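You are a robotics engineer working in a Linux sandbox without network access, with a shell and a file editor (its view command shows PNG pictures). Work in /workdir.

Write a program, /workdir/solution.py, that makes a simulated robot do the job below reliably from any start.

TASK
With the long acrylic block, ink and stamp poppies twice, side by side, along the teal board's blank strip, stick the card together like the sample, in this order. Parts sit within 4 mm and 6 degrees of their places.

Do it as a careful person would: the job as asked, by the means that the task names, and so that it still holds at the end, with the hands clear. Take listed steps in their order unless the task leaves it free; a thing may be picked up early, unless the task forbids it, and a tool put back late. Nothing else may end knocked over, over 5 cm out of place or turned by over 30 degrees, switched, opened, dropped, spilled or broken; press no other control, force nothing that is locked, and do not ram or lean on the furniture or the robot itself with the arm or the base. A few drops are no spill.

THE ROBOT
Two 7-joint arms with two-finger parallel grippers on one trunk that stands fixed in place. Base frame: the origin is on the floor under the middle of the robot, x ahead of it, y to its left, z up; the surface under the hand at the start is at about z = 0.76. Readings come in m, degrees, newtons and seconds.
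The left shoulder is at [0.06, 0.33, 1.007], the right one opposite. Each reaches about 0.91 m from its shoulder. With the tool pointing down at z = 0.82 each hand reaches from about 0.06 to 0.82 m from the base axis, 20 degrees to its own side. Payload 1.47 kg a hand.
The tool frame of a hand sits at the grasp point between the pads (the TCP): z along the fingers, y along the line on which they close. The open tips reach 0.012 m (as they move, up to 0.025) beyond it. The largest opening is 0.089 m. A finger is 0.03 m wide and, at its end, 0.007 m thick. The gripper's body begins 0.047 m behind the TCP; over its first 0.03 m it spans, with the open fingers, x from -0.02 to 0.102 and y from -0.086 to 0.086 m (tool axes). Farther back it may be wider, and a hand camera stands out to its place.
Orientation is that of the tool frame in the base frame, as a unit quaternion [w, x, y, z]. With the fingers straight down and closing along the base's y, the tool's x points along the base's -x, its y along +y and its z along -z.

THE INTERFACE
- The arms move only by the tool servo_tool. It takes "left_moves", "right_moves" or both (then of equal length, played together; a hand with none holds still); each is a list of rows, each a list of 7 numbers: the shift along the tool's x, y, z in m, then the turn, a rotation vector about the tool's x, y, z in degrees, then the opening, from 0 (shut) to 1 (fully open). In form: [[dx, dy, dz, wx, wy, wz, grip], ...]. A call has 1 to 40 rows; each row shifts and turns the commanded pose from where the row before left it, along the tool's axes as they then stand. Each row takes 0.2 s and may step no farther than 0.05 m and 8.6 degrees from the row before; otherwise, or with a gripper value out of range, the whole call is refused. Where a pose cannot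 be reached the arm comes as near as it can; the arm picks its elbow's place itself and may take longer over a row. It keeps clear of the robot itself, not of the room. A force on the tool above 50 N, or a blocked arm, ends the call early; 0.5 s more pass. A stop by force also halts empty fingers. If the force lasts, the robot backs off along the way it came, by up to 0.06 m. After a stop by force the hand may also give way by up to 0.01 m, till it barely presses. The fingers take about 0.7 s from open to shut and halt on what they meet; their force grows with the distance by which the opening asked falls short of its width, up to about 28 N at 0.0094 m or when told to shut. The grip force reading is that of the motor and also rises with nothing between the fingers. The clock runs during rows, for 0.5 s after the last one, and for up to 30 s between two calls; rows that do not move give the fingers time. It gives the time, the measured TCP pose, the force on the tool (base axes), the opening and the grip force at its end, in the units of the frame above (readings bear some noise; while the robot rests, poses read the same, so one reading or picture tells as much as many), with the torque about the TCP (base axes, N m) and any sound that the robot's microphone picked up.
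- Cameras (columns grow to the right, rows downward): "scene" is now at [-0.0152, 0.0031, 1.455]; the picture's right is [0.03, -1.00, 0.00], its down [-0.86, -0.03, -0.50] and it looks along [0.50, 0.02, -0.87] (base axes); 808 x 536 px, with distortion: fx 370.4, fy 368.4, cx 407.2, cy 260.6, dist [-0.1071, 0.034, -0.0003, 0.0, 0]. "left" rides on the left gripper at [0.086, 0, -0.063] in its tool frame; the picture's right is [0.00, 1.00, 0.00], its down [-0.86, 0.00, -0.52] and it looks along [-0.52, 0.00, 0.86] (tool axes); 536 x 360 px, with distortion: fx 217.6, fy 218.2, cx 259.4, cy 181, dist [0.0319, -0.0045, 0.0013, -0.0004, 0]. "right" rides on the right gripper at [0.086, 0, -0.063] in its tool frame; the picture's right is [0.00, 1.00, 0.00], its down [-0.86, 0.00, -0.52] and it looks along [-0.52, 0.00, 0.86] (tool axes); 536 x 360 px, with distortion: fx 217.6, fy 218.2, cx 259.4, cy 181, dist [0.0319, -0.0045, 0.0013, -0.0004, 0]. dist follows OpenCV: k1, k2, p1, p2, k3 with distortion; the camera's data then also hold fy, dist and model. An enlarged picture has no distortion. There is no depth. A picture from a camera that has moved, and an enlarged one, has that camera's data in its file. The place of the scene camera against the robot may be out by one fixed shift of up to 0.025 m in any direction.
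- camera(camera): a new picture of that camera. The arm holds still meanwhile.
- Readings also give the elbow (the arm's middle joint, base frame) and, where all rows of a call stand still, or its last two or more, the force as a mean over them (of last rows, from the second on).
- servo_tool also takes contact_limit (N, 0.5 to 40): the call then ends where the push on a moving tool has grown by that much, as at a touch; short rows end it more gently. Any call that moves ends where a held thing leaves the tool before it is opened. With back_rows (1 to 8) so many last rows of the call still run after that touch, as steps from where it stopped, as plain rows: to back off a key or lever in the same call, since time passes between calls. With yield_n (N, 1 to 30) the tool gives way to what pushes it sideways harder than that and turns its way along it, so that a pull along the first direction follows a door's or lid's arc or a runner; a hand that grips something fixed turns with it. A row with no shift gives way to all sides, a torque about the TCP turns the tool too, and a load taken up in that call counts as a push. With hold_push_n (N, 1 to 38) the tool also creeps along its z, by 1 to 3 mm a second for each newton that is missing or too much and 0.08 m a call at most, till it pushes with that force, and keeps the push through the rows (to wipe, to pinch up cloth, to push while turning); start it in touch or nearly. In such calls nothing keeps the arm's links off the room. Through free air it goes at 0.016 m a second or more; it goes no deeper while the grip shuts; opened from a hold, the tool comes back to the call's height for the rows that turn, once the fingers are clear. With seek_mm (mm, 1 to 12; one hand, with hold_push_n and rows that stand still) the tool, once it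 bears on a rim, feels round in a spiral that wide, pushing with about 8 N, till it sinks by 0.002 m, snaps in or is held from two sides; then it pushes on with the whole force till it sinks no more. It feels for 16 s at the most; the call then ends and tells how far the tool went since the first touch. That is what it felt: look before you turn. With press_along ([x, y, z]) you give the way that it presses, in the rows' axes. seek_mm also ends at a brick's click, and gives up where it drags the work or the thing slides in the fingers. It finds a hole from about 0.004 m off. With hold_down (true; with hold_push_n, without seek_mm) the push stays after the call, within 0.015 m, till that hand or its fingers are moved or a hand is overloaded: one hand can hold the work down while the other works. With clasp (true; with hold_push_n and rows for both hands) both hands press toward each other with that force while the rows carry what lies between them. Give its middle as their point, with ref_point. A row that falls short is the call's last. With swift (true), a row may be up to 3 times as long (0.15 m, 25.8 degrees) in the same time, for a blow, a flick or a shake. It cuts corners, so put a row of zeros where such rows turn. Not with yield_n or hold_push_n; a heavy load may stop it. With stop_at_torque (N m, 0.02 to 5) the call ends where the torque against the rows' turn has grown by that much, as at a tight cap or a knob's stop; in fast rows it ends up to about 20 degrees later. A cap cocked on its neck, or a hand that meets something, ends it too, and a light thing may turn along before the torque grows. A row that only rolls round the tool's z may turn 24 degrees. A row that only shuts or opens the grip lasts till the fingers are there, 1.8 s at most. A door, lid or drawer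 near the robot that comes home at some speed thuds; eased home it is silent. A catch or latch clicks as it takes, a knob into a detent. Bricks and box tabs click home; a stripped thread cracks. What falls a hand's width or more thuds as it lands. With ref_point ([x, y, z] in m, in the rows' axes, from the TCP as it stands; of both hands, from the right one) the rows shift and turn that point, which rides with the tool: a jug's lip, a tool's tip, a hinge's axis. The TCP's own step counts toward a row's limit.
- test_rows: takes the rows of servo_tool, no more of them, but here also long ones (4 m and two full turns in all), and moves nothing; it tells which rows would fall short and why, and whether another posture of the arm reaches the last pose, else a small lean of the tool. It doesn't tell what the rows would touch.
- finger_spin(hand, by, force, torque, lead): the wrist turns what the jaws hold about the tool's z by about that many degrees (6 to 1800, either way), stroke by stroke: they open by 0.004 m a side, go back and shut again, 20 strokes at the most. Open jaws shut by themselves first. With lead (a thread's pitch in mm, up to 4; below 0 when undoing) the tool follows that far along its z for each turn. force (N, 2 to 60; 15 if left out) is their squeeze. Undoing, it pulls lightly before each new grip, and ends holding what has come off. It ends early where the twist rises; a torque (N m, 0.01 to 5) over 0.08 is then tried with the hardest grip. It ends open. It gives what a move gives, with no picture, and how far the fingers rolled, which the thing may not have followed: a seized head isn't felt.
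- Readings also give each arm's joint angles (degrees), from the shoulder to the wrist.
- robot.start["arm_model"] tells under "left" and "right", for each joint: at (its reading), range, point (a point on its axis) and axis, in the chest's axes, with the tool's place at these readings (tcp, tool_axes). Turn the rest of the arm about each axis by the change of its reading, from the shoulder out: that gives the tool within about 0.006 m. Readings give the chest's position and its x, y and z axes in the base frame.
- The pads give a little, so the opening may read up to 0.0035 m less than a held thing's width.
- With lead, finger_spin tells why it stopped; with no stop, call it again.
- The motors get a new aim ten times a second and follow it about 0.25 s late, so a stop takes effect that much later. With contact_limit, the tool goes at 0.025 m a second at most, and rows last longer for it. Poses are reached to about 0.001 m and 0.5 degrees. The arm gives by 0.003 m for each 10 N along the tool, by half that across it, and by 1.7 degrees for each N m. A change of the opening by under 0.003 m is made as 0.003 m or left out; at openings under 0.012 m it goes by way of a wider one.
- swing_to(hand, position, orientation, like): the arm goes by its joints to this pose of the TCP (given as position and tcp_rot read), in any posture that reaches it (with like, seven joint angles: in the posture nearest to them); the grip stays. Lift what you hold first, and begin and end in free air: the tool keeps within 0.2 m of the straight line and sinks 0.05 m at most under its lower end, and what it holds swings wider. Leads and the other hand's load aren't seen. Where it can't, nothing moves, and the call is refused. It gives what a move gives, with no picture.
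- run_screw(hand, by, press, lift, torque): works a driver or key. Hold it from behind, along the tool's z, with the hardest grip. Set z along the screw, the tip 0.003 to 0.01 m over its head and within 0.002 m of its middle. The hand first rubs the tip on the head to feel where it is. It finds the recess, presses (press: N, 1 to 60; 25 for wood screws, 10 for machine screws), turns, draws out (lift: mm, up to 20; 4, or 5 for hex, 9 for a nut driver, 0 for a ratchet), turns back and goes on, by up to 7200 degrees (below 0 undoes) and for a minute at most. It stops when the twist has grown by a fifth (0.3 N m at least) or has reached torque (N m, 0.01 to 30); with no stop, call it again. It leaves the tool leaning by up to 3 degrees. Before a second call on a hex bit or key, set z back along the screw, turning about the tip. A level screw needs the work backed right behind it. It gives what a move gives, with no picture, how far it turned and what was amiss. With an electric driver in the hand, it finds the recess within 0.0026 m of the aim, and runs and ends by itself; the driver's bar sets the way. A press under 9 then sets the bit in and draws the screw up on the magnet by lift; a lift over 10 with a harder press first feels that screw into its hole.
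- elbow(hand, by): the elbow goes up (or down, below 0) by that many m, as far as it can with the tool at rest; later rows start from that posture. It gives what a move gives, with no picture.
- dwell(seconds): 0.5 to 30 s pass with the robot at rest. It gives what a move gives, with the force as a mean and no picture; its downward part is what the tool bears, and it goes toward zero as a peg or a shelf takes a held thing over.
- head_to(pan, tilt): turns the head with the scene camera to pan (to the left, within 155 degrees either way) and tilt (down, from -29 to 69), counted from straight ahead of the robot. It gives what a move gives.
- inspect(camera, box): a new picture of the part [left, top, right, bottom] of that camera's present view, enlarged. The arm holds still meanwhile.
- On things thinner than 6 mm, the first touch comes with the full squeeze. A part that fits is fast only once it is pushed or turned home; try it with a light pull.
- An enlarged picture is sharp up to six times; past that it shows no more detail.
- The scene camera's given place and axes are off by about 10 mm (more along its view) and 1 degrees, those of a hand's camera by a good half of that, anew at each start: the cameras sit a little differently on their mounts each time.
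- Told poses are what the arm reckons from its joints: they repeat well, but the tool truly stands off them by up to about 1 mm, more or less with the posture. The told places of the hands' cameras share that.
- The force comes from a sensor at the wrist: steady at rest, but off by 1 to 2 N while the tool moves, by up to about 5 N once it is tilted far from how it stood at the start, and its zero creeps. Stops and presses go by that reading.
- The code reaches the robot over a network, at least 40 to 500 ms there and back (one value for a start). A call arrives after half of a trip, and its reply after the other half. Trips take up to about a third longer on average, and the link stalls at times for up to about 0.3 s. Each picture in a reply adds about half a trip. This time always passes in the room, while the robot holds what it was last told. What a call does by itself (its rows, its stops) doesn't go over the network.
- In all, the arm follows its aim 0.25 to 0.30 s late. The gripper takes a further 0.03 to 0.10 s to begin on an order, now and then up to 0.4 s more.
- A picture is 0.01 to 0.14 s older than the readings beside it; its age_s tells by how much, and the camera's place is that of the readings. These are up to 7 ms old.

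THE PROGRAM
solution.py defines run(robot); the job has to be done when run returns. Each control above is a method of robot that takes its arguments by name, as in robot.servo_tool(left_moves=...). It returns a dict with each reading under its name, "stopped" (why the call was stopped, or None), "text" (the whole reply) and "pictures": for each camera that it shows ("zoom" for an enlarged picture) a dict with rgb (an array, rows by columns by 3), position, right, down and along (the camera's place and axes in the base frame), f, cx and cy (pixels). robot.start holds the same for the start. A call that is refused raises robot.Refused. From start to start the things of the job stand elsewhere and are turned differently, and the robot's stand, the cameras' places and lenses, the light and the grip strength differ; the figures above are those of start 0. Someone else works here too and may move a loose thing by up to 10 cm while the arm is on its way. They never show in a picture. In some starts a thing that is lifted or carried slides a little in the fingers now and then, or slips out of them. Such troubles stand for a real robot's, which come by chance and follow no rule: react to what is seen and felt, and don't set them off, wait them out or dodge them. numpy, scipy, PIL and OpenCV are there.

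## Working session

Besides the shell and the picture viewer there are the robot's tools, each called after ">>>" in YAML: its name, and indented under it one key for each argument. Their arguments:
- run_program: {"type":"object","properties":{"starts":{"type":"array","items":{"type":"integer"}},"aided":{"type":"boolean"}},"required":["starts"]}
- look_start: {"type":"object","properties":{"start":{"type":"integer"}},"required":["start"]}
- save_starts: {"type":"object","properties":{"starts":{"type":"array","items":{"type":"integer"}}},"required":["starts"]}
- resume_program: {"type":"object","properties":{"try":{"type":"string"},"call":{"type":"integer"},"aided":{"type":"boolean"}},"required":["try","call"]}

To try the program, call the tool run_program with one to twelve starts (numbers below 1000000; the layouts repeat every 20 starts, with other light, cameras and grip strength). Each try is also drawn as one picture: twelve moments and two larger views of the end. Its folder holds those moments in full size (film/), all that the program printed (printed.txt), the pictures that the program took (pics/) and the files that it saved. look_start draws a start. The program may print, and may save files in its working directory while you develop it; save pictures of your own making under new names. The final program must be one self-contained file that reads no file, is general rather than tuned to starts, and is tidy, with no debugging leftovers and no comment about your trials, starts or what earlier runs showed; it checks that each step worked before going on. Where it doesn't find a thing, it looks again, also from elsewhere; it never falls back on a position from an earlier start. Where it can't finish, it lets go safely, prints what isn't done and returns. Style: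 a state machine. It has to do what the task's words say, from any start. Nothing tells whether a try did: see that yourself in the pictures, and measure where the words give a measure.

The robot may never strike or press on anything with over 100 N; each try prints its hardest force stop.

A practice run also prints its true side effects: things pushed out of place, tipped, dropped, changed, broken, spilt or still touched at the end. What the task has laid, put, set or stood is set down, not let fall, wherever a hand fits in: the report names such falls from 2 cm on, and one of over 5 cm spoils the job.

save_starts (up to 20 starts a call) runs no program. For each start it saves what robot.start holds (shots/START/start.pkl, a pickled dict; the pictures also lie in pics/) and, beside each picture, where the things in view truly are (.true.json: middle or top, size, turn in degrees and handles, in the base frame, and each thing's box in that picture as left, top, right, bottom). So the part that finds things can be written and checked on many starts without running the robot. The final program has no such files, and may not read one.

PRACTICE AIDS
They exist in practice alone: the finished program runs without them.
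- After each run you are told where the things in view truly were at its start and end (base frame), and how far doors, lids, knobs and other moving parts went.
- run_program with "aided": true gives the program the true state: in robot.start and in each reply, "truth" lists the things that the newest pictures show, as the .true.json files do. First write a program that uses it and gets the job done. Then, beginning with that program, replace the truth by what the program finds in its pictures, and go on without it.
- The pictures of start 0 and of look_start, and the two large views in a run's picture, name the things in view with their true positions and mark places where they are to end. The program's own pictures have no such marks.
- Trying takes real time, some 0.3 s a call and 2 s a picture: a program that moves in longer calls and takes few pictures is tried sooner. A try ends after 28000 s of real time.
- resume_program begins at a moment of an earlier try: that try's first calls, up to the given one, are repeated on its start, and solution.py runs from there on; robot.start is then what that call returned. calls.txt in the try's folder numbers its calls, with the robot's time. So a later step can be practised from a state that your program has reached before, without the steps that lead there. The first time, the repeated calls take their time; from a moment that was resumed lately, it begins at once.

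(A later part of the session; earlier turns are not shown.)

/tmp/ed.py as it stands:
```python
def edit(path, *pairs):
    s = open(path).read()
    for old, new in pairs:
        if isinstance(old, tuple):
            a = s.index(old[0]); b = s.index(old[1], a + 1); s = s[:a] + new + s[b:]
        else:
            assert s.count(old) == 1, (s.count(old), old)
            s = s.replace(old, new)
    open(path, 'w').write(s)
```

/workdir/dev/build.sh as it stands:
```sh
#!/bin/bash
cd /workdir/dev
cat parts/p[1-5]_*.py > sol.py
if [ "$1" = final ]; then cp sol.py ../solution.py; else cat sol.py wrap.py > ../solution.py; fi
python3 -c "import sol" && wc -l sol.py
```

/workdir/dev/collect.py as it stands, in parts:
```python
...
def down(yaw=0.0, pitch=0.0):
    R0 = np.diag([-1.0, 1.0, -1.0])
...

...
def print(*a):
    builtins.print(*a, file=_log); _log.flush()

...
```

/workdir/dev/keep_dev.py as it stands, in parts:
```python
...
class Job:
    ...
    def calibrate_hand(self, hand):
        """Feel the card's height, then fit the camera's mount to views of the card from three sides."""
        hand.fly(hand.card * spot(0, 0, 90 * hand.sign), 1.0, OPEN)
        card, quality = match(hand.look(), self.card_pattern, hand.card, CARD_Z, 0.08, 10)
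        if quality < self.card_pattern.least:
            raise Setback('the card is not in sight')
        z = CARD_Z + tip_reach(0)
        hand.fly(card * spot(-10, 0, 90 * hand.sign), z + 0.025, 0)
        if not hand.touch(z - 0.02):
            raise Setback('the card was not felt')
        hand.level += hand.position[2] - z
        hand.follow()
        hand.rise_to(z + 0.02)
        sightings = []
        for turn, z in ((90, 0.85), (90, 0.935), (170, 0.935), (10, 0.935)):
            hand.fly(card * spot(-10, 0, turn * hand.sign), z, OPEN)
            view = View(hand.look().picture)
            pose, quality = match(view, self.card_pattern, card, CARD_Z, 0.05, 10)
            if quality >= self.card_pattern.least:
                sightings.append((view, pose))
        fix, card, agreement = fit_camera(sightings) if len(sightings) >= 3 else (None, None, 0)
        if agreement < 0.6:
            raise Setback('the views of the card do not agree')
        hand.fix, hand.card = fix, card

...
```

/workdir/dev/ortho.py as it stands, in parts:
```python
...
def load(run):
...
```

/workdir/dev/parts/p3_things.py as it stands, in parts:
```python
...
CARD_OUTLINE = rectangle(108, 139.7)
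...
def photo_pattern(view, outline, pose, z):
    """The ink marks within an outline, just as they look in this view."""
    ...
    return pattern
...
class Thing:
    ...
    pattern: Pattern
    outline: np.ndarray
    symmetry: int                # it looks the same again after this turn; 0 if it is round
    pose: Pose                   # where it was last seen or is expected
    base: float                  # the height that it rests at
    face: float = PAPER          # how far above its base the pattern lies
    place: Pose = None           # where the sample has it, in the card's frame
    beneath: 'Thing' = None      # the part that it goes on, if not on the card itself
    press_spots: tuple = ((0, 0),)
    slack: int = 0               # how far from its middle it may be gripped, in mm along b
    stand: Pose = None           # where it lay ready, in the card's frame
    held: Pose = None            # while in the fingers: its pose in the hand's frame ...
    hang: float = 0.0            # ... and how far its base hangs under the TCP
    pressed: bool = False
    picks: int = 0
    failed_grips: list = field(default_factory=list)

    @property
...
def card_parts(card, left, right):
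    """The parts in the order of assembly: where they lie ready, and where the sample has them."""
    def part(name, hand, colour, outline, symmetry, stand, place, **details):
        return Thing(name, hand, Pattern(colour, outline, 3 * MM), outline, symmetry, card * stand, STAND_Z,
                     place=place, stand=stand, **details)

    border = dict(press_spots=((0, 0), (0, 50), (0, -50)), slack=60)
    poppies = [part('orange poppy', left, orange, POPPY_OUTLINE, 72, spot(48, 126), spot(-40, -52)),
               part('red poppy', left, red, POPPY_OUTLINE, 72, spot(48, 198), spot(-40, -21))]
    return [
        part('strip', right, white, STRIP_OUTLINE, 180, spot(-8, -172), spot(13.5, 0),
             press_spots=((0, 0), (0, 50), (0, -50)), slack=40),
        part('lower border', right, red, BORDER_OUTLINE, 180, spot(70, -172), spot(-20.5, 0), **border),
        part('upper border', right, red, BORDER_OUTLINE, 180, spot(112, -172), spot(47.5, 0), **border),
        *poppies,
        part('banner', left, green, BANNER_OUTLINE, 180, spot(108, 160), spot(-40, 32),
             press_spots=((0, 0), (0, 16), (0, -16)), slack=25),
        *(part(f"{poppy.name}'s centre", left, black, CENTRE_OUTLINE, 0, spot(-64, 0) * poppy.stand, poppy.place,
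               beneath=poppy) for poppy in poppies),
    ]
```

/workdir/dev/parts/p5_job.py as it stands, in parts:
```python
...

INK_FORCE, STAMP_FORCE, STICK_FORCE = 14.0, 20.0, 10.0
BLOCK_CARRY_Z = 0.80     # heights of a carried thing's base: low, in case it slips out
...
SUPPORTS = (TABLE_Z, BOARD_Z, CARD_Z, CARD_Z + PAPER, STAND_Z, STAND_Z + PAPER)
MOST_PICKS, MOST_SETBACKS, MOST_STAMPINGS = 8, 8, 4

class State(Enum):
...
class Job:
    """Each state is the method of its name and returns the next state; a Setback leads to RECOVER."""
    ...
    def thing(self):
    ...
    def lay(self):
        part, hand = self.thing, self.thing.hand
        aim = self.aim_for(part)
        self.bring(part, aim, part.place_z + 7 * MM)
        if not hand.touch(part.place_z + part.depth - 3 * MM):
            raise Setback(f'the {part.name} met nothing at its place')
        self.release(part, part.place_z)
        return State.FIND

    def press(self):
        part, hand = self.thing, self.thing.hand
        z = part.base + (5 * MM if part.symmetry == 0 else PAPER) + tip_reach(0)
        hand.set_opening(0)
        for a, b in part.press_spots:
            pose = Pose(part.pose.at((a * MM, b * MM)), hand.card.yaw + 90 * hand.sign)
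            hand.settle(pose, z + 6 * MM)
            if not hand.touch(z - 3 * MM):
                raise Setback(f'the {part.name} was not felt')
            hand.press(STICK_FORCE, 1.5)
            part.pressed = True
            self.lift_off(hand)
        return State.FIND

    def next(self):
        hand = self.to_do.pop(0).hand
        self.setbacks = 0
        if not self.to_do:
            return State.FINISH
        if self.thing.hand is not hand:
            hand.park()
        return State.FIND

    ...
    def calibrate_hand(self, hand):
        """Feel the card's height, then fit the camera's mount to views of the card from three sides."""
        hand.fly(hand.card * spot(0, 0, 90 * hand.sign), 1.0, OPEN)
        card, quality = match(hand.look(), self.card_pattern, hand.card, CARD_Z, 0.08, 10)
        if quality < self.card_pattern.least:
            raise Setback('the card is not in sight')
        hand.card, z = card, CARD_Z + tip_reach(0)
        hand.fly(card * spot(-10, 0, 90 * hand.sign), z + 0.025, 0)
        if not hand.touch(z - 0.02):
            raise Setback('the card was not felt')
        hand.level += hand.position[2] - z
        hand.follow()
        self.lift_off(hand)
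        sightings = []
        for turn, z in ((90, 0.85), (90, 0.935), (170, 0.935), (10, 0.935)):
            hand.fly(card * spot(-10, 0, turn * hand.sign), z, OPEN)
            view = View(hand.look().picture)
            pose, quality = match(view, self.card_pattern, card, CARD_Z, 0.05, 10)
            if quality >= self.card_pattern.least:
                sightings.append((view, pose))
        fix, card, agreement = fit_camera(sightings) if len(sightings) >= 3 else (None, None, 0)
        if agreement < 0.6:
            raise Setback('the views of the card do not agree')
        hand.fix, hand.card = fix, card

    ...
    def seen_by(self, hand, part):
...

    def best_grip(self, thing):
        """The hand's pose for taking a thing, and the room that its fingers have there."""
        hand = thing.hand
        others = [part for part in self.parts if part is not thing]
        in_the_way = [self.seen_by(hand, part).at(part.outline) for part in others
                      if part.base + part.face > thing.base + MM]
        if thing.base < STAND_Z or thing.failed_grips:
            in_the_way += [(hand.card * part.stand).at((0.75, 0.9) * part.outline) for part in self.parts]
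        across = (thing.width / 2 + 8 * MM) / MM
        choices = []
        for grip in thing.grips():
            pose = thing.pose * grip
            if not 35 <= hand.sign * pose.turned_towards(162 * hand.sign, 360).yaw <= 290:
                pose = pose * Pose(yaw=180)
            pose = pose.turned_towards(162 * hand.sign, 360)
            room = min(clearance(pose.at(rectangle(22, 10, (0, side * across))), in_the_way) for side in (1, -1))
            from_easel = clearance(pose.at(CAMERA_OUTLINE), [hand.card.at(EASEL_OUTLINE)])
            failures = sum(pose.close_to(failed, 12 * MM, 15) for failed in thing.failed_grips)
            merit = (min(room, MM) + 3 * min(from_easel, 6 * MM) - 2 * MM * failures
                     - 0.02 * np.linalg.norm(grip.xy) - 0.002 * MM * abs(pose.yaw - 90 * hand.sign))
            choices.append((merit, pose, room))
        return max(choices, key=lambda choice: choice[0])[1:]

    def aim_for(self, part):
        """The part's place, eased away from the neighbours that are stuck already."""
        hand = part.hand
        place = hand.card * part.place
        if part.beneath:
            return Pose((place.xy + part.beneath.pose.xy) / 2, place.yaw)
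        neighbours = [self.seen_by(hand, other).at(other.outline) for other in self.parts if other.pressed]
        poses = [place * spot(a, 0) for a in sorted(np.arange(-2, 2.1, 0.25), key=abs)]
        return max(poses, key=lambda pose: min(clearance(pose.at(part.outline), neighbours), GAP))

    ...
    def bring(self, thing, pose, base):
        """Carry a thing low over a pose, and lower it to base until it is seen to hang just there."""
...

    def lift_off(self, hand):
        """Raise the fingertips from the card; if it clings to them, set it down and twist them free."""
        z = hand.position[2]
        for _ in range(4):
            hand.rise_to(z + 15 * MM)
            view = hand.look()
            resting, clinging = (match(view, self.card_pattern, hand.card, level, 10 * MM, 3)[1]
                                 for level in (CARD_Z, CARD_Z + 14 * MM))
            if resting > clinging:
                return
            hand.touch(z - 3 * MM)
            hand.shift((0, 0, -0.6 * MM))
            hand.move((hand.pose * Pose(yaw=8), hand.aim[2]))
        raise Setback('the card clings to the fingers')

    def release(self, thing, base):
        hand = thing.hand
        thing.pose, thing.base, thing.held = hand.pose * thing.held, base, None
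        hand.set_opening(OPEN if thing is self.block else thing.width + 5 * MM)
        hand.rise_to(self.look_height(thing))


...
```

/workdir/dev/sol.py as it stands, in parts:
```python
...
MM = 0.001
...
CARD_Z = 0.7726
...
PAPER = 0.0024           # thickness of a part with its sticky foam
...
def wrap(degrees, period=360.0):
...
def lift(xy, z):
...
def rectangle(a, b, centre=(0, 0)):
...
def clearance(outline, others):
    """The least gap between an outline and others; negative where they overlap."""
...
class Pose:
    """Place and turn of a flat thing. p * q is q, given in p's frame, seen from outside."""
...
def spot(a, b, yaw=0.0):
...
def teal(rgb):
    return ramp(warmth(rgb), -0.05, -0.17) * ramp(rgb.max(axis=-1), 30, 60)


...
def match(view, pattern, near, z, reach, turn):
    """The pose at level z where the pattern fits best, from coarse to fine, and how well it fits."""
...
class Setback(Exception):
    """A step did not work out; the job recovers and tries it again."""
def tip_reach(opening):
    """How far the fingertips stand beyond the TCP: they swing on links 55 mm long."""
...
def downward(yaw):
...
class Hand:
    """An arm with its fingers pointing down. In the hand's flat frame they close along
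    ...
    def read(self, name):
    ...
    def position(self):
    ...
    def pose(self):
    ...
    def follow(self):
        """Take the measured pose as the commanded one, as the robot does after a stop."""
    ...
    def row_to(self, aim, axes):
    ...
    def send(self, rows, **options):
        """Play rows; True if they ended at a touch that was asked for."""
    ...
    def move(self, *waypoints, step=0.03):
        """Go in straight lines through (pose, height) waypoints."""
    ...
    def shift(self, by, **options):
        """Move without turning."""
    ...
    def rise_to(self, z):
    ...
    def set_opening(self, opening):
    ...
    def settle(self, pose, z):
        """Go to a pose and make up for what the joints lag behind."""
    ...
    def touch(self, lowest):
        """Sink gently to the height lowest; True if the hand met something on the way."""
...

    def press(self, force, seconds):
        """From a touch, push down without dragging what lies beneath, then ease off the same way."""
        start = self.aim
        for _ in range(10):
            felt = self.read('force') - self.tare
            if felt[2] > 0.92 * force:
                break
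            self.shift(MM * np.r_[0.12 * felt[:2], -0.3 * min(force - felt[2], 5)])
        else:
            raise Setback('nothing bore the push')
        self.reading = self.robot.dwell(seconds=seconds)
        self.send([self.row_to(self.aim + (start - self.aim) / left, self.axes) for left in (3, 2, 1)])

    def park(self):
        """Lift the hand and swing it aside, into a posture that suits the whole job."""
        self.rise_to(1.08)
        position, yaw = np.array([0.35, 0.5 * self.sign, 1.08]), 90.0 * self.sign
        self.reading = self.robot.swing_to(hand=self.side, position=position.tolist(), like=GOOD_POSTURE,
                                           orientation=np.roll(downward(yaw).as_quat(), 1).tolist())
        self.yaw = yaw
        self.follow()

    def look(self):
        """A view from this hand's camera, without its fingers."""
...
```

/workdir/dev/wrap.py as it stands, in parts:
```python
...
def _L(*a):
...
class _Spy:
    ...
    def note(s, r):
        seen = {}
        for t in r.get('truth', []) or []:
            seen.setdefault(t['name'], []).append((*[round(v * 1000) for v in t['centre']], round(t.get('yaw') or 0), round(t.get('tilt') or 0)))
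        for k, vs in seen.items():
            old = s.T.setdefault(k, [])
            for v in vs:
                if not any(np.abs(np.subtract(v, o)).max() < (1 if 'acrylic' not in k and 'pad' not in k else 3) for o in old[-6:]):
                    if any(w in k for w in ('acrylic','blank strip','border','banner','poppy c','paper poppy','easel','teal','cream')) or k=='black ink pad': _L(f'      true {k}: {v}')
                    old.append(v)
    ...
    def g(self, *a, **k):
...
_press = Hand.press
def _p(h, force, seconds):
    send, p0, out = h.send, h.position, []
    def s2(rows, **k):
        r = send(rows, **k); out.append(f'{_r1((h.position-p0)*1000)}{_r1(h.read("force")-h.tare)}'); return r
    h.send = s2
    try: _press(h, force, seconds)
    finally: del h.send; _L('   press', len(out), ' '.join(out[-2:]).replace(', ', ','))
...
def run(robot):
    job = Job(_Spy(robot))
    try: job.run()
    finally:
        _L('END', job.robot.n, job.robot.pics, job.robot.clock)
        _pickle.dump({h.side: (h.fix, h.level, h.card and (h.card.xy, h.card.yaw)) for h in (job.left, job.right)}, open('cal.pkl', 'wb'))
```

>>> resume_program:
  try: "021_start10"
  call: 412
  aided: true

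```text
start 10: the program crashed; ended at 1256 s after 186 calls; force stops 1, the hardest at 51 N; side effects: pc base is still touched; pc orange is still touched; picture: runs/026_start10/film.png
truly, at the start (base frame, m): long acrylic block middle [0.539, -0.444, 0.772], turned 21.0 degrees; blank strip middle [0.337, -0.212, 0.78], turned -90.0 degrees; red dotted border middle [0.415, -0.212, 0.78], turned -90.0 degrees; red dotted border middle [0.457, -0.212, 0.78], turned -90.0 degrees; green banner middle [0.453, 0.12, 0.78], turned -90.0 degrees; red paper poppy middle [0.393, 0.158, 0.78], turned -90.0 degrees; orange paper poppy middle [0.393, 0.086, 0.78], turned -90.0 degrees; black poppy centre middle [0.329, 0.158, 0.781], turned -90.0 degrees; black poppy centre middle [0.329, 0.086, 0.781], turned -90.0 degrees; sample card easel middle [0.454, -0.04, 0.831], turned -90.0 degrees; black ink pad middle [0.403, -0.387, 0.769], turned -2.0 degrees; teal layout board middle [0.385, -0.04, 0.769], turned -90.0 degrees; cream card base middle [0.345, -0.04, 0.772], turned -90.0 degrees; poppy field cling stamp middle [0.54, -0.444, 0.762], turned -159.0 degrees; grid paper middle [0.686, -0.002, 0.763], its own corners [[0.547, 0.214, 0.763], [0.546, -0.218, 0.763], [0.825, -0.219, 0.763], [0.826, 0.213, 0.763]], 100% lying open; white card strip middle [0.702, -0.005, 0.765], its own corners [[0.675, 0.066, 0.766], [0.672, -0.074, 0.765], [0.729, -0.075, 0.765], [0.732, 0.064, 0.766]], 100% lying open
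truly, at the end (base frame, m): long acrylic block middle [0.54, -0.444, 0.772], turned 20.0 degrees; blank strip middle [0.357, -0.042, 0.774], turned -90.0 degrees; red dotted border middle [0.323, -0.042, 0.774], turned -90.0 degrees; red dotted border middle [0.394, -0.042, 0.774], turned -90.0 degrees; green banner middle [0.452, 0.118, 0.78], turned -90.0 degrees; red paper poppy middle [0.392, 0.156, 0.78], turned -90.0 degrees; orange paper poppy middle [0.293, -0.095, 0.774], turned -91.0 degrees; black poppy centre middle [0.328, 0.156, 0.781], turned -90.0 degrees; black poppy centre middle [0.328, 0.084, 0.781], turned -90.0 degrees; cream card base middle [0.344, -0.042, 0.772], turned -90.0 degrees; teal layout board middle [0.384, -0.042, 0.769], turned -90.0 degrees; sample card easel middle [0.453, -0.042, 0.831], turned -90.0 degrees; black ink pad middle [0.402, -0.385, 0.769], turned -3.0 degrees; stamp cleaner spray trigger middle [0.548, -0.72, 0.94], turned to -0.0 degrees (shut 0.0, open 20.0); poppy field cling stamp middle [0.54, -0.444, 0.762], turned -160.0 degrees; grid paper middle [0.686, -0.002, 0.763], its own corners [[0.547, 0.214, 0.763], [0.546, -0.218, 0.763], [0.825, -0.219, 0.763], [0.826, 0.213, 0.763]], 100% lying open
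truly, parts that move: stamp cleaner spray trigger turns from 0 (shut) to 20 (open) degrees: -0 at the start, -0 to -0 on the way, -0 at the end
flat surface 0.7748307830902269
flat 6 of 80 [(293, -92, 774, -91.0, 1)] [(344, -40, 772, -90.0, 0)]
corner surface 0.7761736199912452
Traceback (most recent call last):
  File "solution.py", line 1216, in run
    h.send([h.row_to(*at(p, z + d*MM, y, tilt)) for d in path])
    ~~~~~~^^^^^^^^^^^^^^^^^^^^^^^^^^^^^^^^^^^^^^^^^^^^^^^^^^^^^
  File "solution.py", line 545, in send
    raise Setback(stopped or f'the {self.side} arm fell short')
<run_path>.Setback: stopped in row 12 (left hand): the force on the tool passed its limit at 51 N (the readings are from after the stop); the commanded pose is now the measured one
```

```bash
cd /workdir; grep -E "STUCK|^   " runs/026_start10/exp.txt | head -50
```

```text
flat 0 [1.8 0. ] STUCK [(304, -92, 778, -90.0, 2)] [(343, -40, 774, -90.0, 3)]
   down [-1.   2.5  6.8] [(304, -92, 774, -90.0, 0)] [(344, -40, 772, -90.0, 0)]
   opened [0.2 0.2 1.9] 0.0128 [(304, -92, 774, -90.0, 0)] [(344, -40, 772, -90.0, 0)]
   free 0 [(304, -92, 774, -90.0, 0)] [(344, -40, 772, -90.0, 0)]
flat 1 [-1.7  0.4] STUCK [(304, -92, 778, -90.0, 2)] [(343, -40, 774, -90.0, 3)]
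   down [-1.   2.4  6.4] [(305, -92, 774, -90.0, 0)] [(344, -40, 772, -90.0, 0)]
   opened [ 0.4 -0.5  2. ] 0.0128 [(305, -92, 774, -90.0, 0)] [(344, -40, 772, -90.0, 0)]
   free 0 [(304, -92, 774, -90.0, 0)] [(344, -40, 772, -90.0, 0)]
flat 4 [-0.3  1.2] STUCK [(305, -92, 778, -90.0, 3)] [(344, -40, 774, -90.0, 3)]
   down [-1.3  2.4  6.3] [(305, -92, 774, -90.0, 0)] [(344, -40, 772, -90.0, 0)]
   opened [ 0.5 -0.1  1.9] 0.0128 [(298, -93, 774, -91.0, 0)] [(344, -40, 772, -90.0, 0)]
   free 0 [(297, -92, 777, -91.0, 2)] [(343, -40, 774, -90.0, 2)]
flat 15 [-1.3 -1.1] STUCK [(298, -93, 778, -91.0, 3)] [(344, -40, 774, -90.0, 3)]
   down [-1.3  2.9  6.9] [(299, -93, 774, -91.0, 0)] [(344, -40, 772, -90.0, 0)]
   opened [ 0.7 -0.2  1.9] 0.0128 [(298, -93, 774, -91.0, 0)] [(344, -40, 772, -90.0, 0)]
   free 0 [(298, -93, 774, -91.0, 0)] [(344, -40, 772, -90.0, 0)]
flat 17 [-1.8  1.7] STUCK [(299, -92, 778, -91.0, 3)] [(344, -40, 774, -90.0, 3)]
   down [-1.1  2.6  6.5] [(299, -93, 774, -91.0, 0)] [(344, -40, 772, -90.0, 0)]
   opened [ 1.2 -0.1  2.1] 0.0128 [(298, -93, 774, -91.0, 0)] [(344, -40, 772, -90.0, 0)]
   free 0 [(298, -93, 774, -91.0, 0)] [(344, -40, 772, -90.0, 0)]
flat 46 [-1.7  1.8] STUCK [(298, -92, 779, -91.0, 3)] [(344, -40, 774, -90.0, 3)]
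   down [-1.3  2.9  6.9] [(299, -93, 774, -91.0, 0)] [(344, -40, 772, -90.0, 0)]
   opened [0.7 0.4 2.4] 0.0128 [(293, -93, 774, -91.0, 1)] [(344, -40, 772, -90.0, 0)]
   free 0 [(293, -93, 774, -91.0, 1)] [(344, -40, 772, -90.0, 0)]
```

```bash
cd /workdir; grep -c corner runs/026_start10/exp.txt; grep corner runs/026_start10/exp.txt | awk 'NR<4'; tail -3 runs/026_start10/exp.txt; grep flat runs/026_start10/exp.txt | head -50 | sed 's/\[(3[0-9][0-9], -40.*//' | awk '{printf "%s | ", $0} NR%2==0{print ""}' | sed 's/flat //g; s/, 77[0-9], -9[01].0, [0-9])\]//g' | cut -c1-120
```

```text
73
corner 0 [-1.   1.7]  [(293, -93, 774, -91.0, 1)] [(344, -40, 772, -90.0, 0)]
corner 1 [-1.9 -1.4]  [(293, -92, 774, -91.0, 1)] [(344, -40, 772, -90.0, 0)]
corner 2 [-1.3 -1. ]  [(294, -92, 774, -91.0, 1)] [(344, -40, 772, -90.0, 0)]
corner 70 [ 1.5 -0.2]  [(294, -95, 774, -91.0, 2)] [(344, -42, 772, -90.0, 0)]
corner 71 [-0.2  0.7]  [(294, -95, 774, -91.0, 2)] [(344, -42, 772, -90.0, 0)]
corner 72 [-1.6  1.6]  [(293, -95, 774, -91.0, 2)] [(344, -42, 772, -90.0, 0)]
0 [1.8 0. ] STUCK [(304, -92  | 1 [-1.7  0.4] STUCK [(304, -92  | 
2 [ 1.2 -1.3]  [(304, -92 [(344, -39 | 3 [0.2 1.6]  [(305, -92  | 
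4 [-0.3  1.2] STUCK [(305, -92  | 5 [-0.5  1.9]  [(299, -92  | 
6 [-1.3  0.4]  [(299, -92  | 7 [1.8 0.7]  [(299, -92  | 
8 [-0. -0.]  [(299, -92  | 9 [ 1.8 -0.6]  [(299, -93  | 
10 [0.1 0.6]  [(299, -92  | 11 [ 0.3 -0.9]  [(299, -93  | 
12 [-0.   0.7]  [(298, -93  | 13 [-1.1  0.8]  [(298, -93  | 
14 [-1.2 -0.2]  [(298, -93  | 15 [-1.3 -1.1] STUCK [(298, -93  | 
16 [ 1.5 -0.5]  [(298, -93  | 17 [-1.8  1.7] STUCK [(299, -92  | 
18 [ 1.3 -0.9]  [(298, -93  | 19 [-0.6  1.9]  [(299, -93  | 
20 [-0.   1.8]  [(298, -93  | 21 [-0.4 -0.8]  [(298, -93  | 
22 [-1.6 -0.4]  [(299, -92  | 23 [ 1.7 -1.1]  [(299, -93  | 
24 [1.2 0.5]  [(299, -93  | 25 [ 0.  -1.7]  [(299, -92  | 
26 [0.1 0.8]  [(299, -92  | 27 [ 0.6 -0.5]  [(299, -92  | 
28 [-0.7  0.5]  [(299, -92  | 29 [ 0.5 -1.7]  [(299, -92  | 
30 [-1.7 -0.5]  [(299, -93  | 31 [-1.6  0.7]  [(299, -93  | 
32 [0.  0.4]  [(299, -93  | 33 [ 0.4 -1.6]  [(299, -93  | 
34 [ 0.8 -0.7]  [(299, -93  | 35 [ 0.  -0.5]  [(299, -93  | 
36 [-1.3 -0.9]  [(299, -93  | 37 [-0.3  1.6]  [(299, -93  | 
38 [1.3 0.5]  [(299, -92  | 39 [-0.9  0. ]  [(299, -92  | 
40 [-0.5  0.2]  [(299, -92  | 41 [-0.6  1. ]  [(299, -93  | 
42 [0.1 0.5]  [(299, -93  | 43 [-1.5  1.6]  [(299, -93  | 
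44 [ 1.3 -0.6]  [(299, -93  | 45 [ 1.1 -1.8]  [(299, -93  | 
46 [-1.7  1.8] STUCK [(298, -92  | 47 [ 1.9 -1.1]  [(293, -93  | 
48 [1.3 2. ]  [(293, -93  | 49 [ 1.3 -0.4]  [(294, -93  | 
```

```bash
cd /workdir; cat > dev/exp1.py <<'E'

def tr(r, w):
    return [(*(round(v*1000) for v in t['centre']), t.get('yaw'), t.get('tilt')) for t in r.get('truth', []) if w in t['name']]
def run(robot):
    h = Hand(robot, 'left'); h.level = -0.001
    h.yaw = 200; h.follow(); h.opening = 0.037
    robot.camera(camera='left')
    rng = np.random.default_rng(4)
    out = open('exp.txt', 'w')
    def log(*a): print(*a, tr(h.reading, 'orange paper'), tr(h.reading,'cream'), file=out, flush=True)
    h.set_opening(0)
    where = lambda: np.array(tr(h.reading, 'orange paper')[0][:2]) * MM
    off = h.pose.xy - where()
    up = lambda: tr(h.reading, 'orange paper')[0][2] > 775
    def at(xy, z, yaw, tilt):
        axes = downward(yaw) * Rotation.from_rotvec(tilt, degrees=True)
        local = min((np.array((sx * 0.006 * (tilt[1] != 0), s * 0.003 * (tilt[0] != 0), 0)) for s in (1, -1) for sx in (1, -1)), key=lambda e: axes.apply(e)[2])
        return lift(xy, z) + downward(yaw).apply(local) - axes.apply(local + (0, 0, tip_reach(0))), axes
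    def go(goal, axes, n=4):
        a0, r0 = h.aim, h.axes
        h.send([h.row_to(a0 + (goal - a0) * k / n, r0 * Rotation.from_rotvec((r0.inv() * axes).as_rotvec() * k / n)) for k in range(1, n + 1)])
    F = (0, 0, 0)
    z = CARD_Z + PAPER
    go(*at(where() + off, z + 8*MM, 90, F))
    h.touch(h.aim[2] - 12*MM); z += h.position[2] - at(where(), z, 90, F)[0][2]; h.shift((0,0,-0.003)); h.rise_to(h.aim[2] + 8*MM)
    paths = {'quick': [5, 2, -3.2, -3.2, -3.2, -3.2, 5], 'light': [5, 2, 0.5, -0.3, -0.3, -0.3, -0.3, -0.3, -0.3, 1, 5], 'long': [5, 2] + [-3.2] * 15 + [5]}
    counts = {k: [0, 0] for k in paths}
    for i in range(450):
        name = list(paths)[i % 3]
        p = where() + off + rng.uniform(-2, 2, 2) * MM; y = 90 + rng.uniform(-1, 1)
        h.send([h.row_to(*at(p, z + d*MM, y, F)) for d in paths[name]])
        log(name, i, 'STUCK' if up() else ''); counts[name][0] += up(); counts[name][1] += 1
        for k in range(4):
            if not up(): break
            h.send([h.row_to(*at(p, z + d*MM, y, F)) for d in (2, 0, -3.2)])
            for s in (1, -1):
                h.send([h.row_to(*at(p, z - 3.2*MM, y, (0, s*t, 0) if k % 2 == 0 else (s*t, 0, 0))) for t in (5, 10, 15, 20)]); log('   rocked', h.read('force'))
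                h.send([h.row_to(*at(p, z - 3.2*MM, y, (0, s*t, 0) if k % 2 == 0 else (s*t, 0, 0))) for t in (15, 10, 5, 0)])
            h.send([h.row_to(*at(p, z + 5*MM, y, F))]); log('   free', k)
        if up() or abs(where()[0] - 0.304) > 0.006: print('lost'); break
    print(counts, tr(h.reading, 'orange paper'), tr(h.reading,'cream'))
E
cat dev/sol.py dev/exp1.py > solution.py
```

```text
(no output)
```

>>> resume_program:
  try: "021_start10"
  call: 412
  aided: true

```text
start 10: the program ran to its end; ended at 1909 s after 534 calls; force stops 0; side effects: none; picture: runs/027_start10/film.png
truly, at the start (base frame, m): long acrylic block middle [0.539, -0.444, 0.772], turned 21.0 degrees; blank strip middle [0.337, -0.212, 0.78], turned -90.0 degrees; red dotted border middle [0.415, -0.212, 0.78], turned -90.0 degrees; red dotted border middle [0.457, -0.212, 0.78], turned -90.0 degrees; green banner middle [0.453, 0.12, 0.78], turned -90.0 degrees; red paper poppy middle [0.393, 0.158, 0.78], turned -90.0 degrees; orange paper poppy middle [0.393, 0.086, 0.78], turned -90.0 degrees; black poppy centre middle [0.329, 0.158, 0.781], turned -90.0 degrees; black poppy centre middle [0.329, 0.086, 0.781], turned -90.0 degrees; sample card easel middle [0.454, -0.04, 0.831], turned -90.0 degrees; black ink pad middle [0.403, -0.387, 0.769], turned -2.0 degrees; teal layout board middle [0.385, -0.04, 0.769], turned -90.0 degrees; cream card base middle [0.345, -0.04, 0.772], turned -90.0 degrees; poppy field cling stamp middle [0.54, -0.444, 0.762], turned -159.0 degrees; grid paper middle [0.686, -0.002, 0.763], its own corners [[0.547, 0.214, 0.763], [0.546, -0.218, 0.763], [0.825, -0.219, 0.763], [0.826, 0.213, 0.763]], 100% lying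 open; white card strip middle [0.702, -0.005, 0.765], its own corners [[0.675, 0.066, 0.766], [0.672, -0.074, 0.765], [0.729, -0.075, 0.765], [0.732, 0.064, 0.766]], 100% lying open
truly, at the end (base frame, m): long acrylic block middle [0.54, -0.444, 0.772], turned 20.0 degrees; blank strip middle [0.358, -0.041, 0.774], turned -90.0 degrees; red dotted border middle [0.323, -0.041, 0.774], turned -90.0 degrees; red dotted border middle [0.394, -0.041, 0.774], turned -90.0 degrees; green banner middle [0.452, 0.119, 0.78], turned -90.0 degrees; red paper poppy middle [0.392, 0.157, 0.78], turned -90.0 degrees; orange paper poppy middle [0.305, -0.094, 0.774], turned -90.0 degrees; black poppy centre middle [0.328, 0.157, 0.781], turned -90.0 degrees; black poppy centre middle [0.328, 0.085, 0.781], turned -90.0 degrees; cream card base middle [0.344, -0.041, 0.772], turned -90.0 degrees; teal layout board middle [0.384, -0.041, 0.769], turned -90.0 degrees; sample card easel middle [0.453, -0.041, 0.831], turned -90.0 degrees; black ink pad middle [0.402, -0.385, 0.769], turned -3.0 degrees; stamp cleaner spray trigger middle [0.548, -0.72, 0.94], turned to -0.0 degrees (shut 0.0, open 20.0); poppy field cling stamp middle [0.54, -0.444, 0.762], turned -160.0 degrees; grid paper middle [0.686, -0.002, 0.763], its own corners [[0.547, 0.214, 0.763], [0.546, -0.218, 0.763], [0.825, -0.219, 0.763], [0.826, 0.213, 0.763]], 100% lying open
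truly, parts that move: stamp cleaner spray trigger turns from 0 (shut) to 20 (open) degrees: -0 at the start, -0 to -0 on the way, -0 at the end
{'quick': [5, 150], 'light': [1, 150], 'long': [7, 150]} [(305, -94, 774, -90.0, 0)] [(344, -41, 772, -90.0, 0)]
```

```bash
cd /workdir; grep -E "STUCK|^   " runs/027_start10/exp.txt | sed 's/\[(34[0-9], -[34].*//' | head -44
```

```text
long 26 STUCK [(304, -91, 778, -90.0, 3)] 
   rocked [-2.   2.7 12. ] [(305, -93, 774, -90.0, 1)] 
   rocked [-0.5 -0.1  8.6] [(305, -92, 774, -90.0, 1)] 
   free 0 [(305, -92, 774, -90.0, 0)] 
quick 36 STUCK [(304, -92, 778, -90.0, 2)] 
   rocked [-1.8  2.4 14.1] [(305, -95, 775, -89.0, 2)] 
   rocked [-0.6  1.8 10.8] [(304, -95, 775, -88.0, 2)] 
   free 0 [(304, -93, 775, -89.0, 1)] 
light 55 STUCK [(305, -92, 778, -90.0, 3)] 
   rocked [-2.   4.2 13.7] [(305, -93, 774, -90.0, 1)] 
   rocked [-0.5  1.2  7.8] [(305, -92, 774, -90.0, 1)] 
   free 0 [(305, -92, 774, -90.0, 0)] 
long 77 STUCK [(303, -92, 778, -91.0, 2)] 
   rocked [-2.5  3.5 14.1] [(304, -93, 775, -91.0, 1)] 
   rocked [0.1 1.4 8. ] [(304, -92, 774, -90.0, 1)] 
   free 0 [(304, -92, 774, -90.0, 0)] 
quick 99 STUCK [(304, -92, 779, -90.0, 3)] 
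   rocked [-1.8  3.8 12.9] [(305, -93, 774, -91.0, 2)] 
   rocked [0.4 1.7 7.8] [(305, -92, 774, -90.0, 1)] 
   free 0 [(305, -92, 774, -90.0, 0)] 
long 110 STUCK [(304, -92, 779, -90.0, 3)] 
   rocked [-2.7  3.  13.8] [(304, -93, 775, -90.0, 1)] 
   rocked [-0.3  0.5  8.2] [(304, -92, 774, -90.0, 1)] 
   free 0 [(305, -92, 774, -90.0, 0)] 
long 140 STUCK [(304, -93, 778, -90.0, 2)] 
   rocked [-1.3  1.9 13.1] [(305, -93, 774, -90.0, 2)] 
   rocked [0.2 1.4 8.1] [(305, -92, 774, -90.0, 0)] 
   free 0 [(305, -92, 774, -90.0, 0)] 
quick 141 STUCK [(304, -92, 779, -90.0, 3)] 
   rocked [-1.9  1.7  9.6] [(305, -93, 774, -90.0, 1)] 
   rocked [0.3 0.9 8.2] [(305, -92, 774, -90.0, 1)] 
   free 0 [(305, -92, 774, -90.0, 0)] 
long 188 STUCK [(304, -93, 778, -90.0, 2)] 
   rocked [-1.7  2.8 11.9] [(305, -93, 774, -90.0, 1)] 
   rocked [0.4 0.7 7.2] [(305, -92, 774, -90.0, 1)] 
   free 0 [(305, -92, 774, -90.0, 0)] 
long 218 STUCK [(305, -92, 778, -90.0, 3)] 
   rocked [-1.7  3.3 11.6] [(305, -93, 774, -90.0, 1)] 
   rocked [-0.4  1.5  7.6] [(305, -92, 774, -90.0, 1)] 
   free 0 [(305, -92, 774, -90.0, 0)] 
long 236 STUCK [(304, -93, 778, -90.0, 3)] 
   rocked [-0.9  2.2  9.6] [(305, -93, 774, -90.0, 1)] 
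   rocked [0.2 1.4 7.6] [(305, -93, 774, -90.0, 1)] 
   free 0 [(305, -92, 774, -90.0, 0)] 
```

```bash
cd /workdir/dev/parts; PYTHONPATH=.. python3 - <<'E'
from ed import edit
edit('p3_things.py',
 ("    press_spots: tuple = ((0, 0),)\n", "    press_spots: tuple = (0,)    # in mm along b\n"),
 ("border = dict(press_spots=((0, 0), (0, 50), (0, -50)), slack=60)", "border = dict(press_spots=(35, -35), slack=60)"),
 ("""spot(13.5, 0),
             press_spots=((0, 0), (0, 50), (0, -50)), slack=40),""", """spot(13.5, 0),
             press_spots=(35, -35), slack=40),"""),
 ("""spot(-40, 32),
             press_spots=((0, 0), (0, 16), (0, -16)), slack=25),""", """spot(-40, 32), slack=25),"""),
)
edit('p4_hand.py',
 ("    def press(self, force, seconds):", "    def press(self, force, seconds, rocking=False):"),
 ("""        self.reading = self.robot.dwell(seconds=seconds)
""", """        if rocking:
            self.rock()
        self.reading = self.robot.dwell(seconds=seconds)
"""),
 ("    def park(self):", '''    def rock(self):
        """Roll the shut fingertips onto their front edge and onto their back edge, and stand them up again."""
        aim, axes, rows = self.aim, self.axes, []
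        for side in (1, -1):
            edge = (-side * 6 * MM, 0, tip_reach(0))
            for lean in (5, 10, 15, 20, 20, 20, 15, 10, 5, 0):
                leaning = axes * Rotation.from_euler('y', side * lean, degrees=True)
                rows.append(self.row_to(aim + axes.apply(edge) - leaning.apply(edge), leaning))
        self.send(rows)

    def park(self):'''),
)
edit('p5_job.py',
 ("14.0, 20.0, 10.0", "14.0, 20.0, 9.0"),
 (("        self.bring(part, aim, part.place_z + 7 * MM)\n", "    def next(self):"), '''        self.bring(part, aim, part.place_z + 7 * MM)
        if self.finger_room(part, hand.pose, self.stuck_outlines(hand)) < 2 * MM:
            hand.touch(CARD_Z + PAPER + 0.5 * MM + part.depth)       # the tips stay off the stuck parts
        elif not hand.touch(part.place_z + part.depth - 3 * MM):
            raise Setback(f'the {part.name} met nothing at its place')
        self.release(part, part.place_z)
        return State.FIND

    def press(self):
        """Press a part on. Where it sticks to the fingertips, rocking them peels them off."""
        part, hand = self.thing, self.thing.hand
        z = part.base + (5 * MM if part.symmetry == 0 else PAPER) + tip_reach(0)
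        hand.set_opening(0)
        for b in part.press_spots:
            hand.settle(Pose(part.pose.at((0, b * MM)), hand.card.yaw + 90 * hand.sign), z + 6 * MM)
            for attempt in range(MOST_PRESSES):
                if not hand.touch(z - 3 * MM):
                    raise Setback(f'the {part.name} was not felt')
                hand.press(STICK_FORCE, 1.0, rocking=attempt > 0)
                part.pressed = True
                if self.lift_off(hand):
                    break
            else:
                raise Setback(f'the {part.name} clings to the fingers')
        return State.FIND

'''),
 ("MOST_PICKS, MOST_SETBACKS, MOST_STAMPINGS = 8, 8, 4", "MOST_PICKS, MOST_PRESSES, MOST_SETBACKS, MOST_STAMPINGS = 8, 6, 8, 4"),
 ("""        hand.card, z = card, CARD_Z + tip_reach(0)
""", """        z = CARD_Z + tip_reach(0)
"""),
 ("""        self.lift_off(hand)
        sightings = []""", """        hand.rise_to(z + 0.02)
        sightings = []"""),
 (("    def lift_off(self, hand):", "    def release(self, thing, base):"), '''    def lift_off(self, hand):
        """Raise the fingertips a little from a part; True if the marks around them stay down."""
        level, corner = hand.position[2] - tip_reach(0), CARD_OUTLINE.max(axis=0)
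        around = np.clip(hand.card.local(hand.pose.xy) + rectangle(70, 70), -corner, corner)
        photo = photo_pattern(hand.look(), around, hand.card, level)
        hand.shift((0, 0, 7 * MM))
        view = hand.look()
        resting, *lifted = (match(view, photo, hand.card, level + rise * MM, 0.7 * MM, 0)[1] for rise in (0, 3, 4.5, 6))
        return resting > max(lifted)

'''),
 ("""        across = (thing.width / 2 + 8 * MM) / MM
        choices = []""", """        choices = []"""),
 ("""            room = min(clearance(pose.at(rectangle(22, 10, (0, side * across))), in_the_way) for side in (1, -1))
""", """            room = self.finger_room(thing, pose, in_the_way)
"""),
 ("    def best_grip(self, thing):", '''    def stuck_outlines(self, hand):
        return [self.seen_by(hand, part).at(part.outline) for part in self.parts if part.pressed]

    def finger_room(self, thing, pose, outlines):
        """How far the fingertips beside a thing stay from these outlines, with the hand at this pose."""
        across = thing.width / 2 / MM + 8
        return min(clearance(pose.at(rectangle(22, 10, (0, side * across))), outlines) for side in (1, -1))

    def best_grip(self, thing):'''),
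 ("""        neighbours = [self.seen_by(hand, other).at(other.outline) for other in self.parts if other.pressed]
""", """        neighbours = self.stuck_outlines(hand)
"""),
)
E
cd /workdir; python3 - <<'E'
s=open('dev/wrap.py').read()
s=s.replace("def _p(h, force, seconds):","def _p(h, force, seconds, rocking=False):").replace("try: _press(h, force, seconds)","try: _press(h, force, seconds, rocking)")
s=s.replace("    return r\ndef run(robot):","    if turn == 0 and reach < MM: _L(f'   lift {z*1000:.1f} q {r[1]:.2f}')\n    return r\n_trace(Job, 'lift_off', None, lambda j, r, h: r or _L('   CLING'))\ndef run(robot):")
open('dev/wrap.py','w').write(s)
E
dev/build.sh
cat > dev/exp1.py <<'E'

def tr(r, w):
    return [(*(round(v*1000) for v in t['centre']), t.get('yaw'), t.get('tilt')) for t in r.get('truth', []) if w in t['name']]
def run(robot):
    job = Job(robot); h = job.left
    h.fix, h.level, card = CAL['left']; h.card = Pose(*card)
    h.yaw = 200; h.follow(); h.opening = 0.024
    robot.camera(camera='left')
    rng = np.random.default_rng(4)
    out = open('exp.txt', 'w')
    me = lambda: min(tr(h.reading, 'poppy centre'), key=lambda t: t[1])
    def log(*a): print(*a, me(), tr(h.reading, 'orange paper'), tr(h.reading,'cream'), file=out, flush=True)
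    h.set_opening(0)
    where = lambda: np.array(me()[:2]) * MM
    off = h.pose.xy - where(); z0 = me()[2]
    up = lambda: me()[2] > z0 + 2
    z = CARD_Z + PAPER + 5*MM + tip_reach(0); n = miss = false = 0
    for i in range(70):
        h.move((Pose(where() + off + rng.uniform(-1, 1, 2) * MM, 90 + rng.uniform(-1, 1)), z + 5*MM))
        for attempt in range(5):
            h.touch(z - 3*MM); zz = h.position[2]; h.press(9, 1.0, rocking=attempt > 0)
            free = job.lift_off(h)
            log(i, attempt, 'z %.1f' % ((zz - tip_reach(0))*1000), 'free' if free else 'CLING', 'STUCK' if up() else '')
            n += up(); miss += up() and free; false += not up() and not free
            if not up(): break
        if up(): print('lost'); break
    print(i, n, miss, false, me(), tr(h.reading, 'orange paper'), tr(h.reading,'cream'))
E
python3 - <<'E'
import pickle,numpy as np
c=pickle.load(open('/workdir/runs/021_start10/cal.pkl','rb'))
open('/workdir/dev/cal10.py','w').write('\nCAL = '+repr({k:(v[0].tolist(),float(v[1]),(v[2][0].tolist(),v[2][1])) for k,v in c.items()})+'\nCAL = {k:(np.array(v[0]),)+v[1:] for k,v in CAL.items()}\n')
E
cat dev/sol.py dev/cal10.py dev/exp1.py > solution.py
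```

```text
1208 sol.py
```

>>> resume_program:
  try: "021_start10"
  call: 568
  aided: true

```text
start 10: the program ran to its end; ended at 1442 s after 936 calls; force stops 0; side effects: none; picture: runs/028_start10/film.png
truly, at the start (base frame, m): long acrylic block middle [0.539, -0.444, 0.772], turned 21.0 degrees; blank strip middle [0.337, -0.212, 0.78], turned -90.0 degrees; red dotted border middle [0.415, -0.212, 0.78], turned -90.0 degrees; red dotted border middle [0.457, -0.212, 0.78], turned -90.0 degrees; green banner middle [0.453, 0.12, 0.78], turned -90.0 degrees; red paper poppy middle [0.393, 0.158, 0.78], turned -90.0 degrees; orange paper poppy middle [0.393, 0.086, 0.78], turned -90.0 degrees; black poppy centre middle [0.329, 0.158, 0.781], turned -90.0 degrees; black poppy centre middle [0.329, 0.086, 0.781], turned -90.0 degrees; sample card easel middle [0.454, -0.04, 0.831], turned -90.0 degrees; black ink pad middle [0.403, -0.387, 0.769], turned -2.0 degrees; teal layout board middle [0.385, -0.04, 0.769], turned -90.0 degrees; cream card base middle [0.345, -0.04, 0.772], turned -90.0 degrees; poppy field cling stamp middle [0.54, -0.444, 0.762], turned -159.0 degrees; grid paper middle [0.686, -0.002, 0.763], its own corners [[0.547, 0.214, 0.763], [0.546, -0.218, 0.763], [0.825, -0.219, 0.763], [0.826, 0.213, 0.763]], 100% lying open; white card strip middle [0.702, -0.005, 0.765], its own corners [[0.675, 0.066, 0.766], [0.672, -0.074, 0.765], [0.729, -0.075, 0.765], [0.732, 0.064, 0.766]], 100% lying open
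truly, at the end (base frame, m): long acrylic block middle [0.54, -0.444, 0.772], turned 20.0 degrees; blank strip middle [0.357, -0.04, 0.774], turned -90.0 degrees; red dotted border middle [0.322, -0.04, 0.774], turned -90.0 degrees; red dotted border middle [0.394, -0.04, 0.774], turned -90.0 degrees; green banner middle [0.304, -0.009, 0.774], turned -90.0 degrees; red paper poppy middle [0.303, -0.061, 0.774], turned -90.0 degrees; orange paper poppy middle [0.304, -0.093, 0.774], turned -90.0 degrees; black poppy centre middle [0.328, 0.158, 0.781], turned -90.0 degrees; black poppy centre middle [0.306, -0.092, 0.777], turned -90.0 degrees; cream card base middle [0.343, -0.041, 0.772], turned -90.0 degrees; teal layout board middle [0.384, -0.04, 0.769], turned -90.0 degrees; sample card easel middle [0.453, -0.04, 0.831], turned -90.0 degrees; black ink pad middle [0.402, -0.385, 0.769], turned -3.0 degrees; stamp cleaner spray trigger middle [0.548, -0.72, 0.94], turned to -0.0 degrees (shut 0.0, open 20.0); poppy field cling stamp middle [0.54, -0.444, 0.762], turned -160.0 degrees; grid paper middle [0.686, -0.002, 0.763], its own corners [[0.547, 0.214, 0.763], [0.546, -0.218, 0.763], [0.825, -0.219, 0.763], [0.826, 0.213, 0.763]], 100% lying open
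truly, parts that move: stamp cleaner spray trigger turns from 0 (shut) to 20 (open) degrees: -0 at the start, -0 to -0 on the way, -0 at the end; poppy stamp case lid turns from 0 (shut) to 184 (open) degrees: -0 at the start, -0 to -0 on the way, -0 at the end
69 10 0 0 (306, -92, 777, -90.0, 0) [(304, -93, 774, -90.0, 0)] [(343, -41, 772, -90.0, 0)]
```

```bash
cd /workdir; head -2 runs/028_start10/exp.txt; grep -A1 -E "STUCK|CLING" runs/028_start10/exp.txt | grep -v "^--" | head -30
```

```text
0 0 z 779.6 free  (305, -92, 777, -90.0, 0) [(304, -92, 774, -90.0, 0)] [(343, -40, 772, -90.0, 0)]
1 0 z 779.4 free  (306, -91, 777, -90.0, 0) [(304, -92, 774, -90.0, 0)] [(343, -40, 772, -90.0, 0)]
3 0 z 779.4 CLING STUCK (306, -91, 783, -90.0, 3) [(304, -92, 780, -90.0, 3)] [(344, -40, 775, -90.0, 3)]
3 1 z 779.4 free  (306, -91, 777, -90.0, 0) [(304, -92, 774, -90.0, 0)] [(343, -40, 772, -90.0, 0)]
9 0 z 779.6 CLING STUCK (306, -92, 784, -90.0, 3) [(304, -92, 781, -90.0, 3)] [(344, -40, 776, -90.0, 3)]
9 1 z 779.7 free  (306, -91, 777, -90.0, 0) [(304, -92, 774, -90.0, 0)] [(344, -40, 772, -90.0, 0)]
25 0 z 779.7 CLING STUCK (306, -92, 784, -90.0, 3) [(304, -92, 780, -90.0, 3)] [(343, -40, 776, -90.0, 3)]
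25 1 z 779.6 free  (306, -92, 777, -90.0, 0) [(305, -92, 774, -90.0, 0)] [(344, -40, 772, -90.0, 0)]
32 0 z 779.6 CLING STUCK (305, -92, 784, -91.0, 3) [(304, -92, 780, -90.0, 3)] [(343, -41, 775, -90.0, 3)]
32 1 z 779.5 free  (306, -92, 777, -90.0, 0) [(304, -92, 774, -90.0, 0)] [(344, -40, 772, -90.0, 0)]
34 0 z 779.5 CLING STUCK (306, -91, 784, -90.0, 3) [(304, -92, 780, -90.0, 3)] [(343, -40, 776, -90.0, 3)]
34 1 z 779.6 free  (306, -92, 777, -90.0, 0) [(304, -92, 774, -90.0, 0)] [(343, -40, 772, -90.0, 0)]
48 0 z 779.6 CLING STUCK (306, -92, 783, -90.0, 3) [(304, -92, 780, -90.0, 3)] [(344, -40, 775, -90.0, 3)]
48 1 z 779.5 free  (306, -92, 777, -90.0, 0) [(304, -92, 774, -90.0, 0)] [(343, -40, 772, -90.0, 0)]
50 0 z 779.3 CLING STUCK (306, -92, 784, -90.0, 2) [(304, -92, 780, -90.0, 2)] [(343, -40, 775, -90.0, 2)]
50 1 z 779.6 free  (306, -92, 777, -90.0, 0) [(305, -92, 774, -90.0, 0)] [(344, -40, 772, -90.0, 0)]
51 0 z 779.6 CLING STUCK (305, -92, 783, -91.0, 2) [(303, -92, 780, -91.0, 2)] [(343, -40, 775, -91.0, 2)]
51 1 z 779.7 free  (306, -92, 777, -90.0, 0) [(304, -92, 774, -90.0, 0)] [(344, -40, 772, -90.0, 0)]
55 0 z 779.6 CLING STUCK (305, -92, 784, -91.0, 2) [(304, -92, 780, -90.0, 2)] [(343, -41, 776, -90.0, 3)]
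55 1 z 779.7 free  (306, -92, 777, -90.0, 0) [(304, -92, 774, -90.0, 0)] [(344, -40, 772, -90.0, 0)]
67 0 z 779.4 CLING STUCK (306, -92, 784, -90.0, 3) [(304, -93, 781, -90.0, 3)] [(343, -41, 776, -90.0, 3)]
67 1 z 779.5 free  (306, -92, 777, -90.0, 0) [(304, -92, 774, -90.0, 0)] [(344, -40, 772, -90.0, 0)]
```

```bash
cd /workdir; python3 - <<'E'
s=open('dev/wrap.py').read()
s=s.replace("""            seen.setdefault(t['name'], [])""","""            if t['name'] == 'cream card base': s.card = t
            seen.setdefault(t['name'], [])""")
s=s.replace("""        _L('END',""","""        try: _final(job, robot)
        except Exception as e: _L('no final', repr(e))
        _L('END',""")
s=s.replace("def run(robot):","""def _final(job, robot):
    if 'truth' not in robot.start: return
    r = job.robot.camera(camera='scene'); c = job.robot.card; card = Pose(c['centre'][:2], c['yaw'] + 90); out = []
    goals = {'blank strip': [(13.5, 0)], 'red dotted border': [(47.5, 0), (-20.5, 0)], 'green banner': [(-40, 32)], 'red paper poppy': [(-40, -21)],
             'orange paper poppy': [(-40, -52)], 'black poppy centre': [(-40, -21), (-40, -52)]}
    for t in r['truth']:
        if t['name'] in goals:
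            p = card.local(t['centre'][:2]) * 1000; g = min(goals[t['name']], key=lambda g: np.linalg.norm(p - g))
            out.append(f"{t['name'].split()[0][:3]}{t['name'].split()[-1][:3]} {p[0]-g[0]:.0f},{p[1]-g[1]:.0f},{t['yaw']-c['yaw']:.0f},z{t['centre'][2]*1000-772:.0f}")
    _L('FINAL card', c['centre'], c['yaw'], '|', ' | '.join(out))
def run(robot):""")
open('dev/wrap.py','w').write(s)
E
cat > dev/sum.sh <<'E'
#!/bin/bash
for d in /workdir/runs/$1_start*; do echo "== $(basename $d)"; grep -E "^FINAL|^END|SETBACK|CLING|cal |no final|SOUND" $d/log.txt | cut -c1-230; grep "match inked" $d/log.txt | tail -2 | sed 's/.*rel/   print/' | tr '\n' ' '; echo; done
E
chmod +x dev/sum.sh; dev/build.sh
```

```text
1208 sol.py
```

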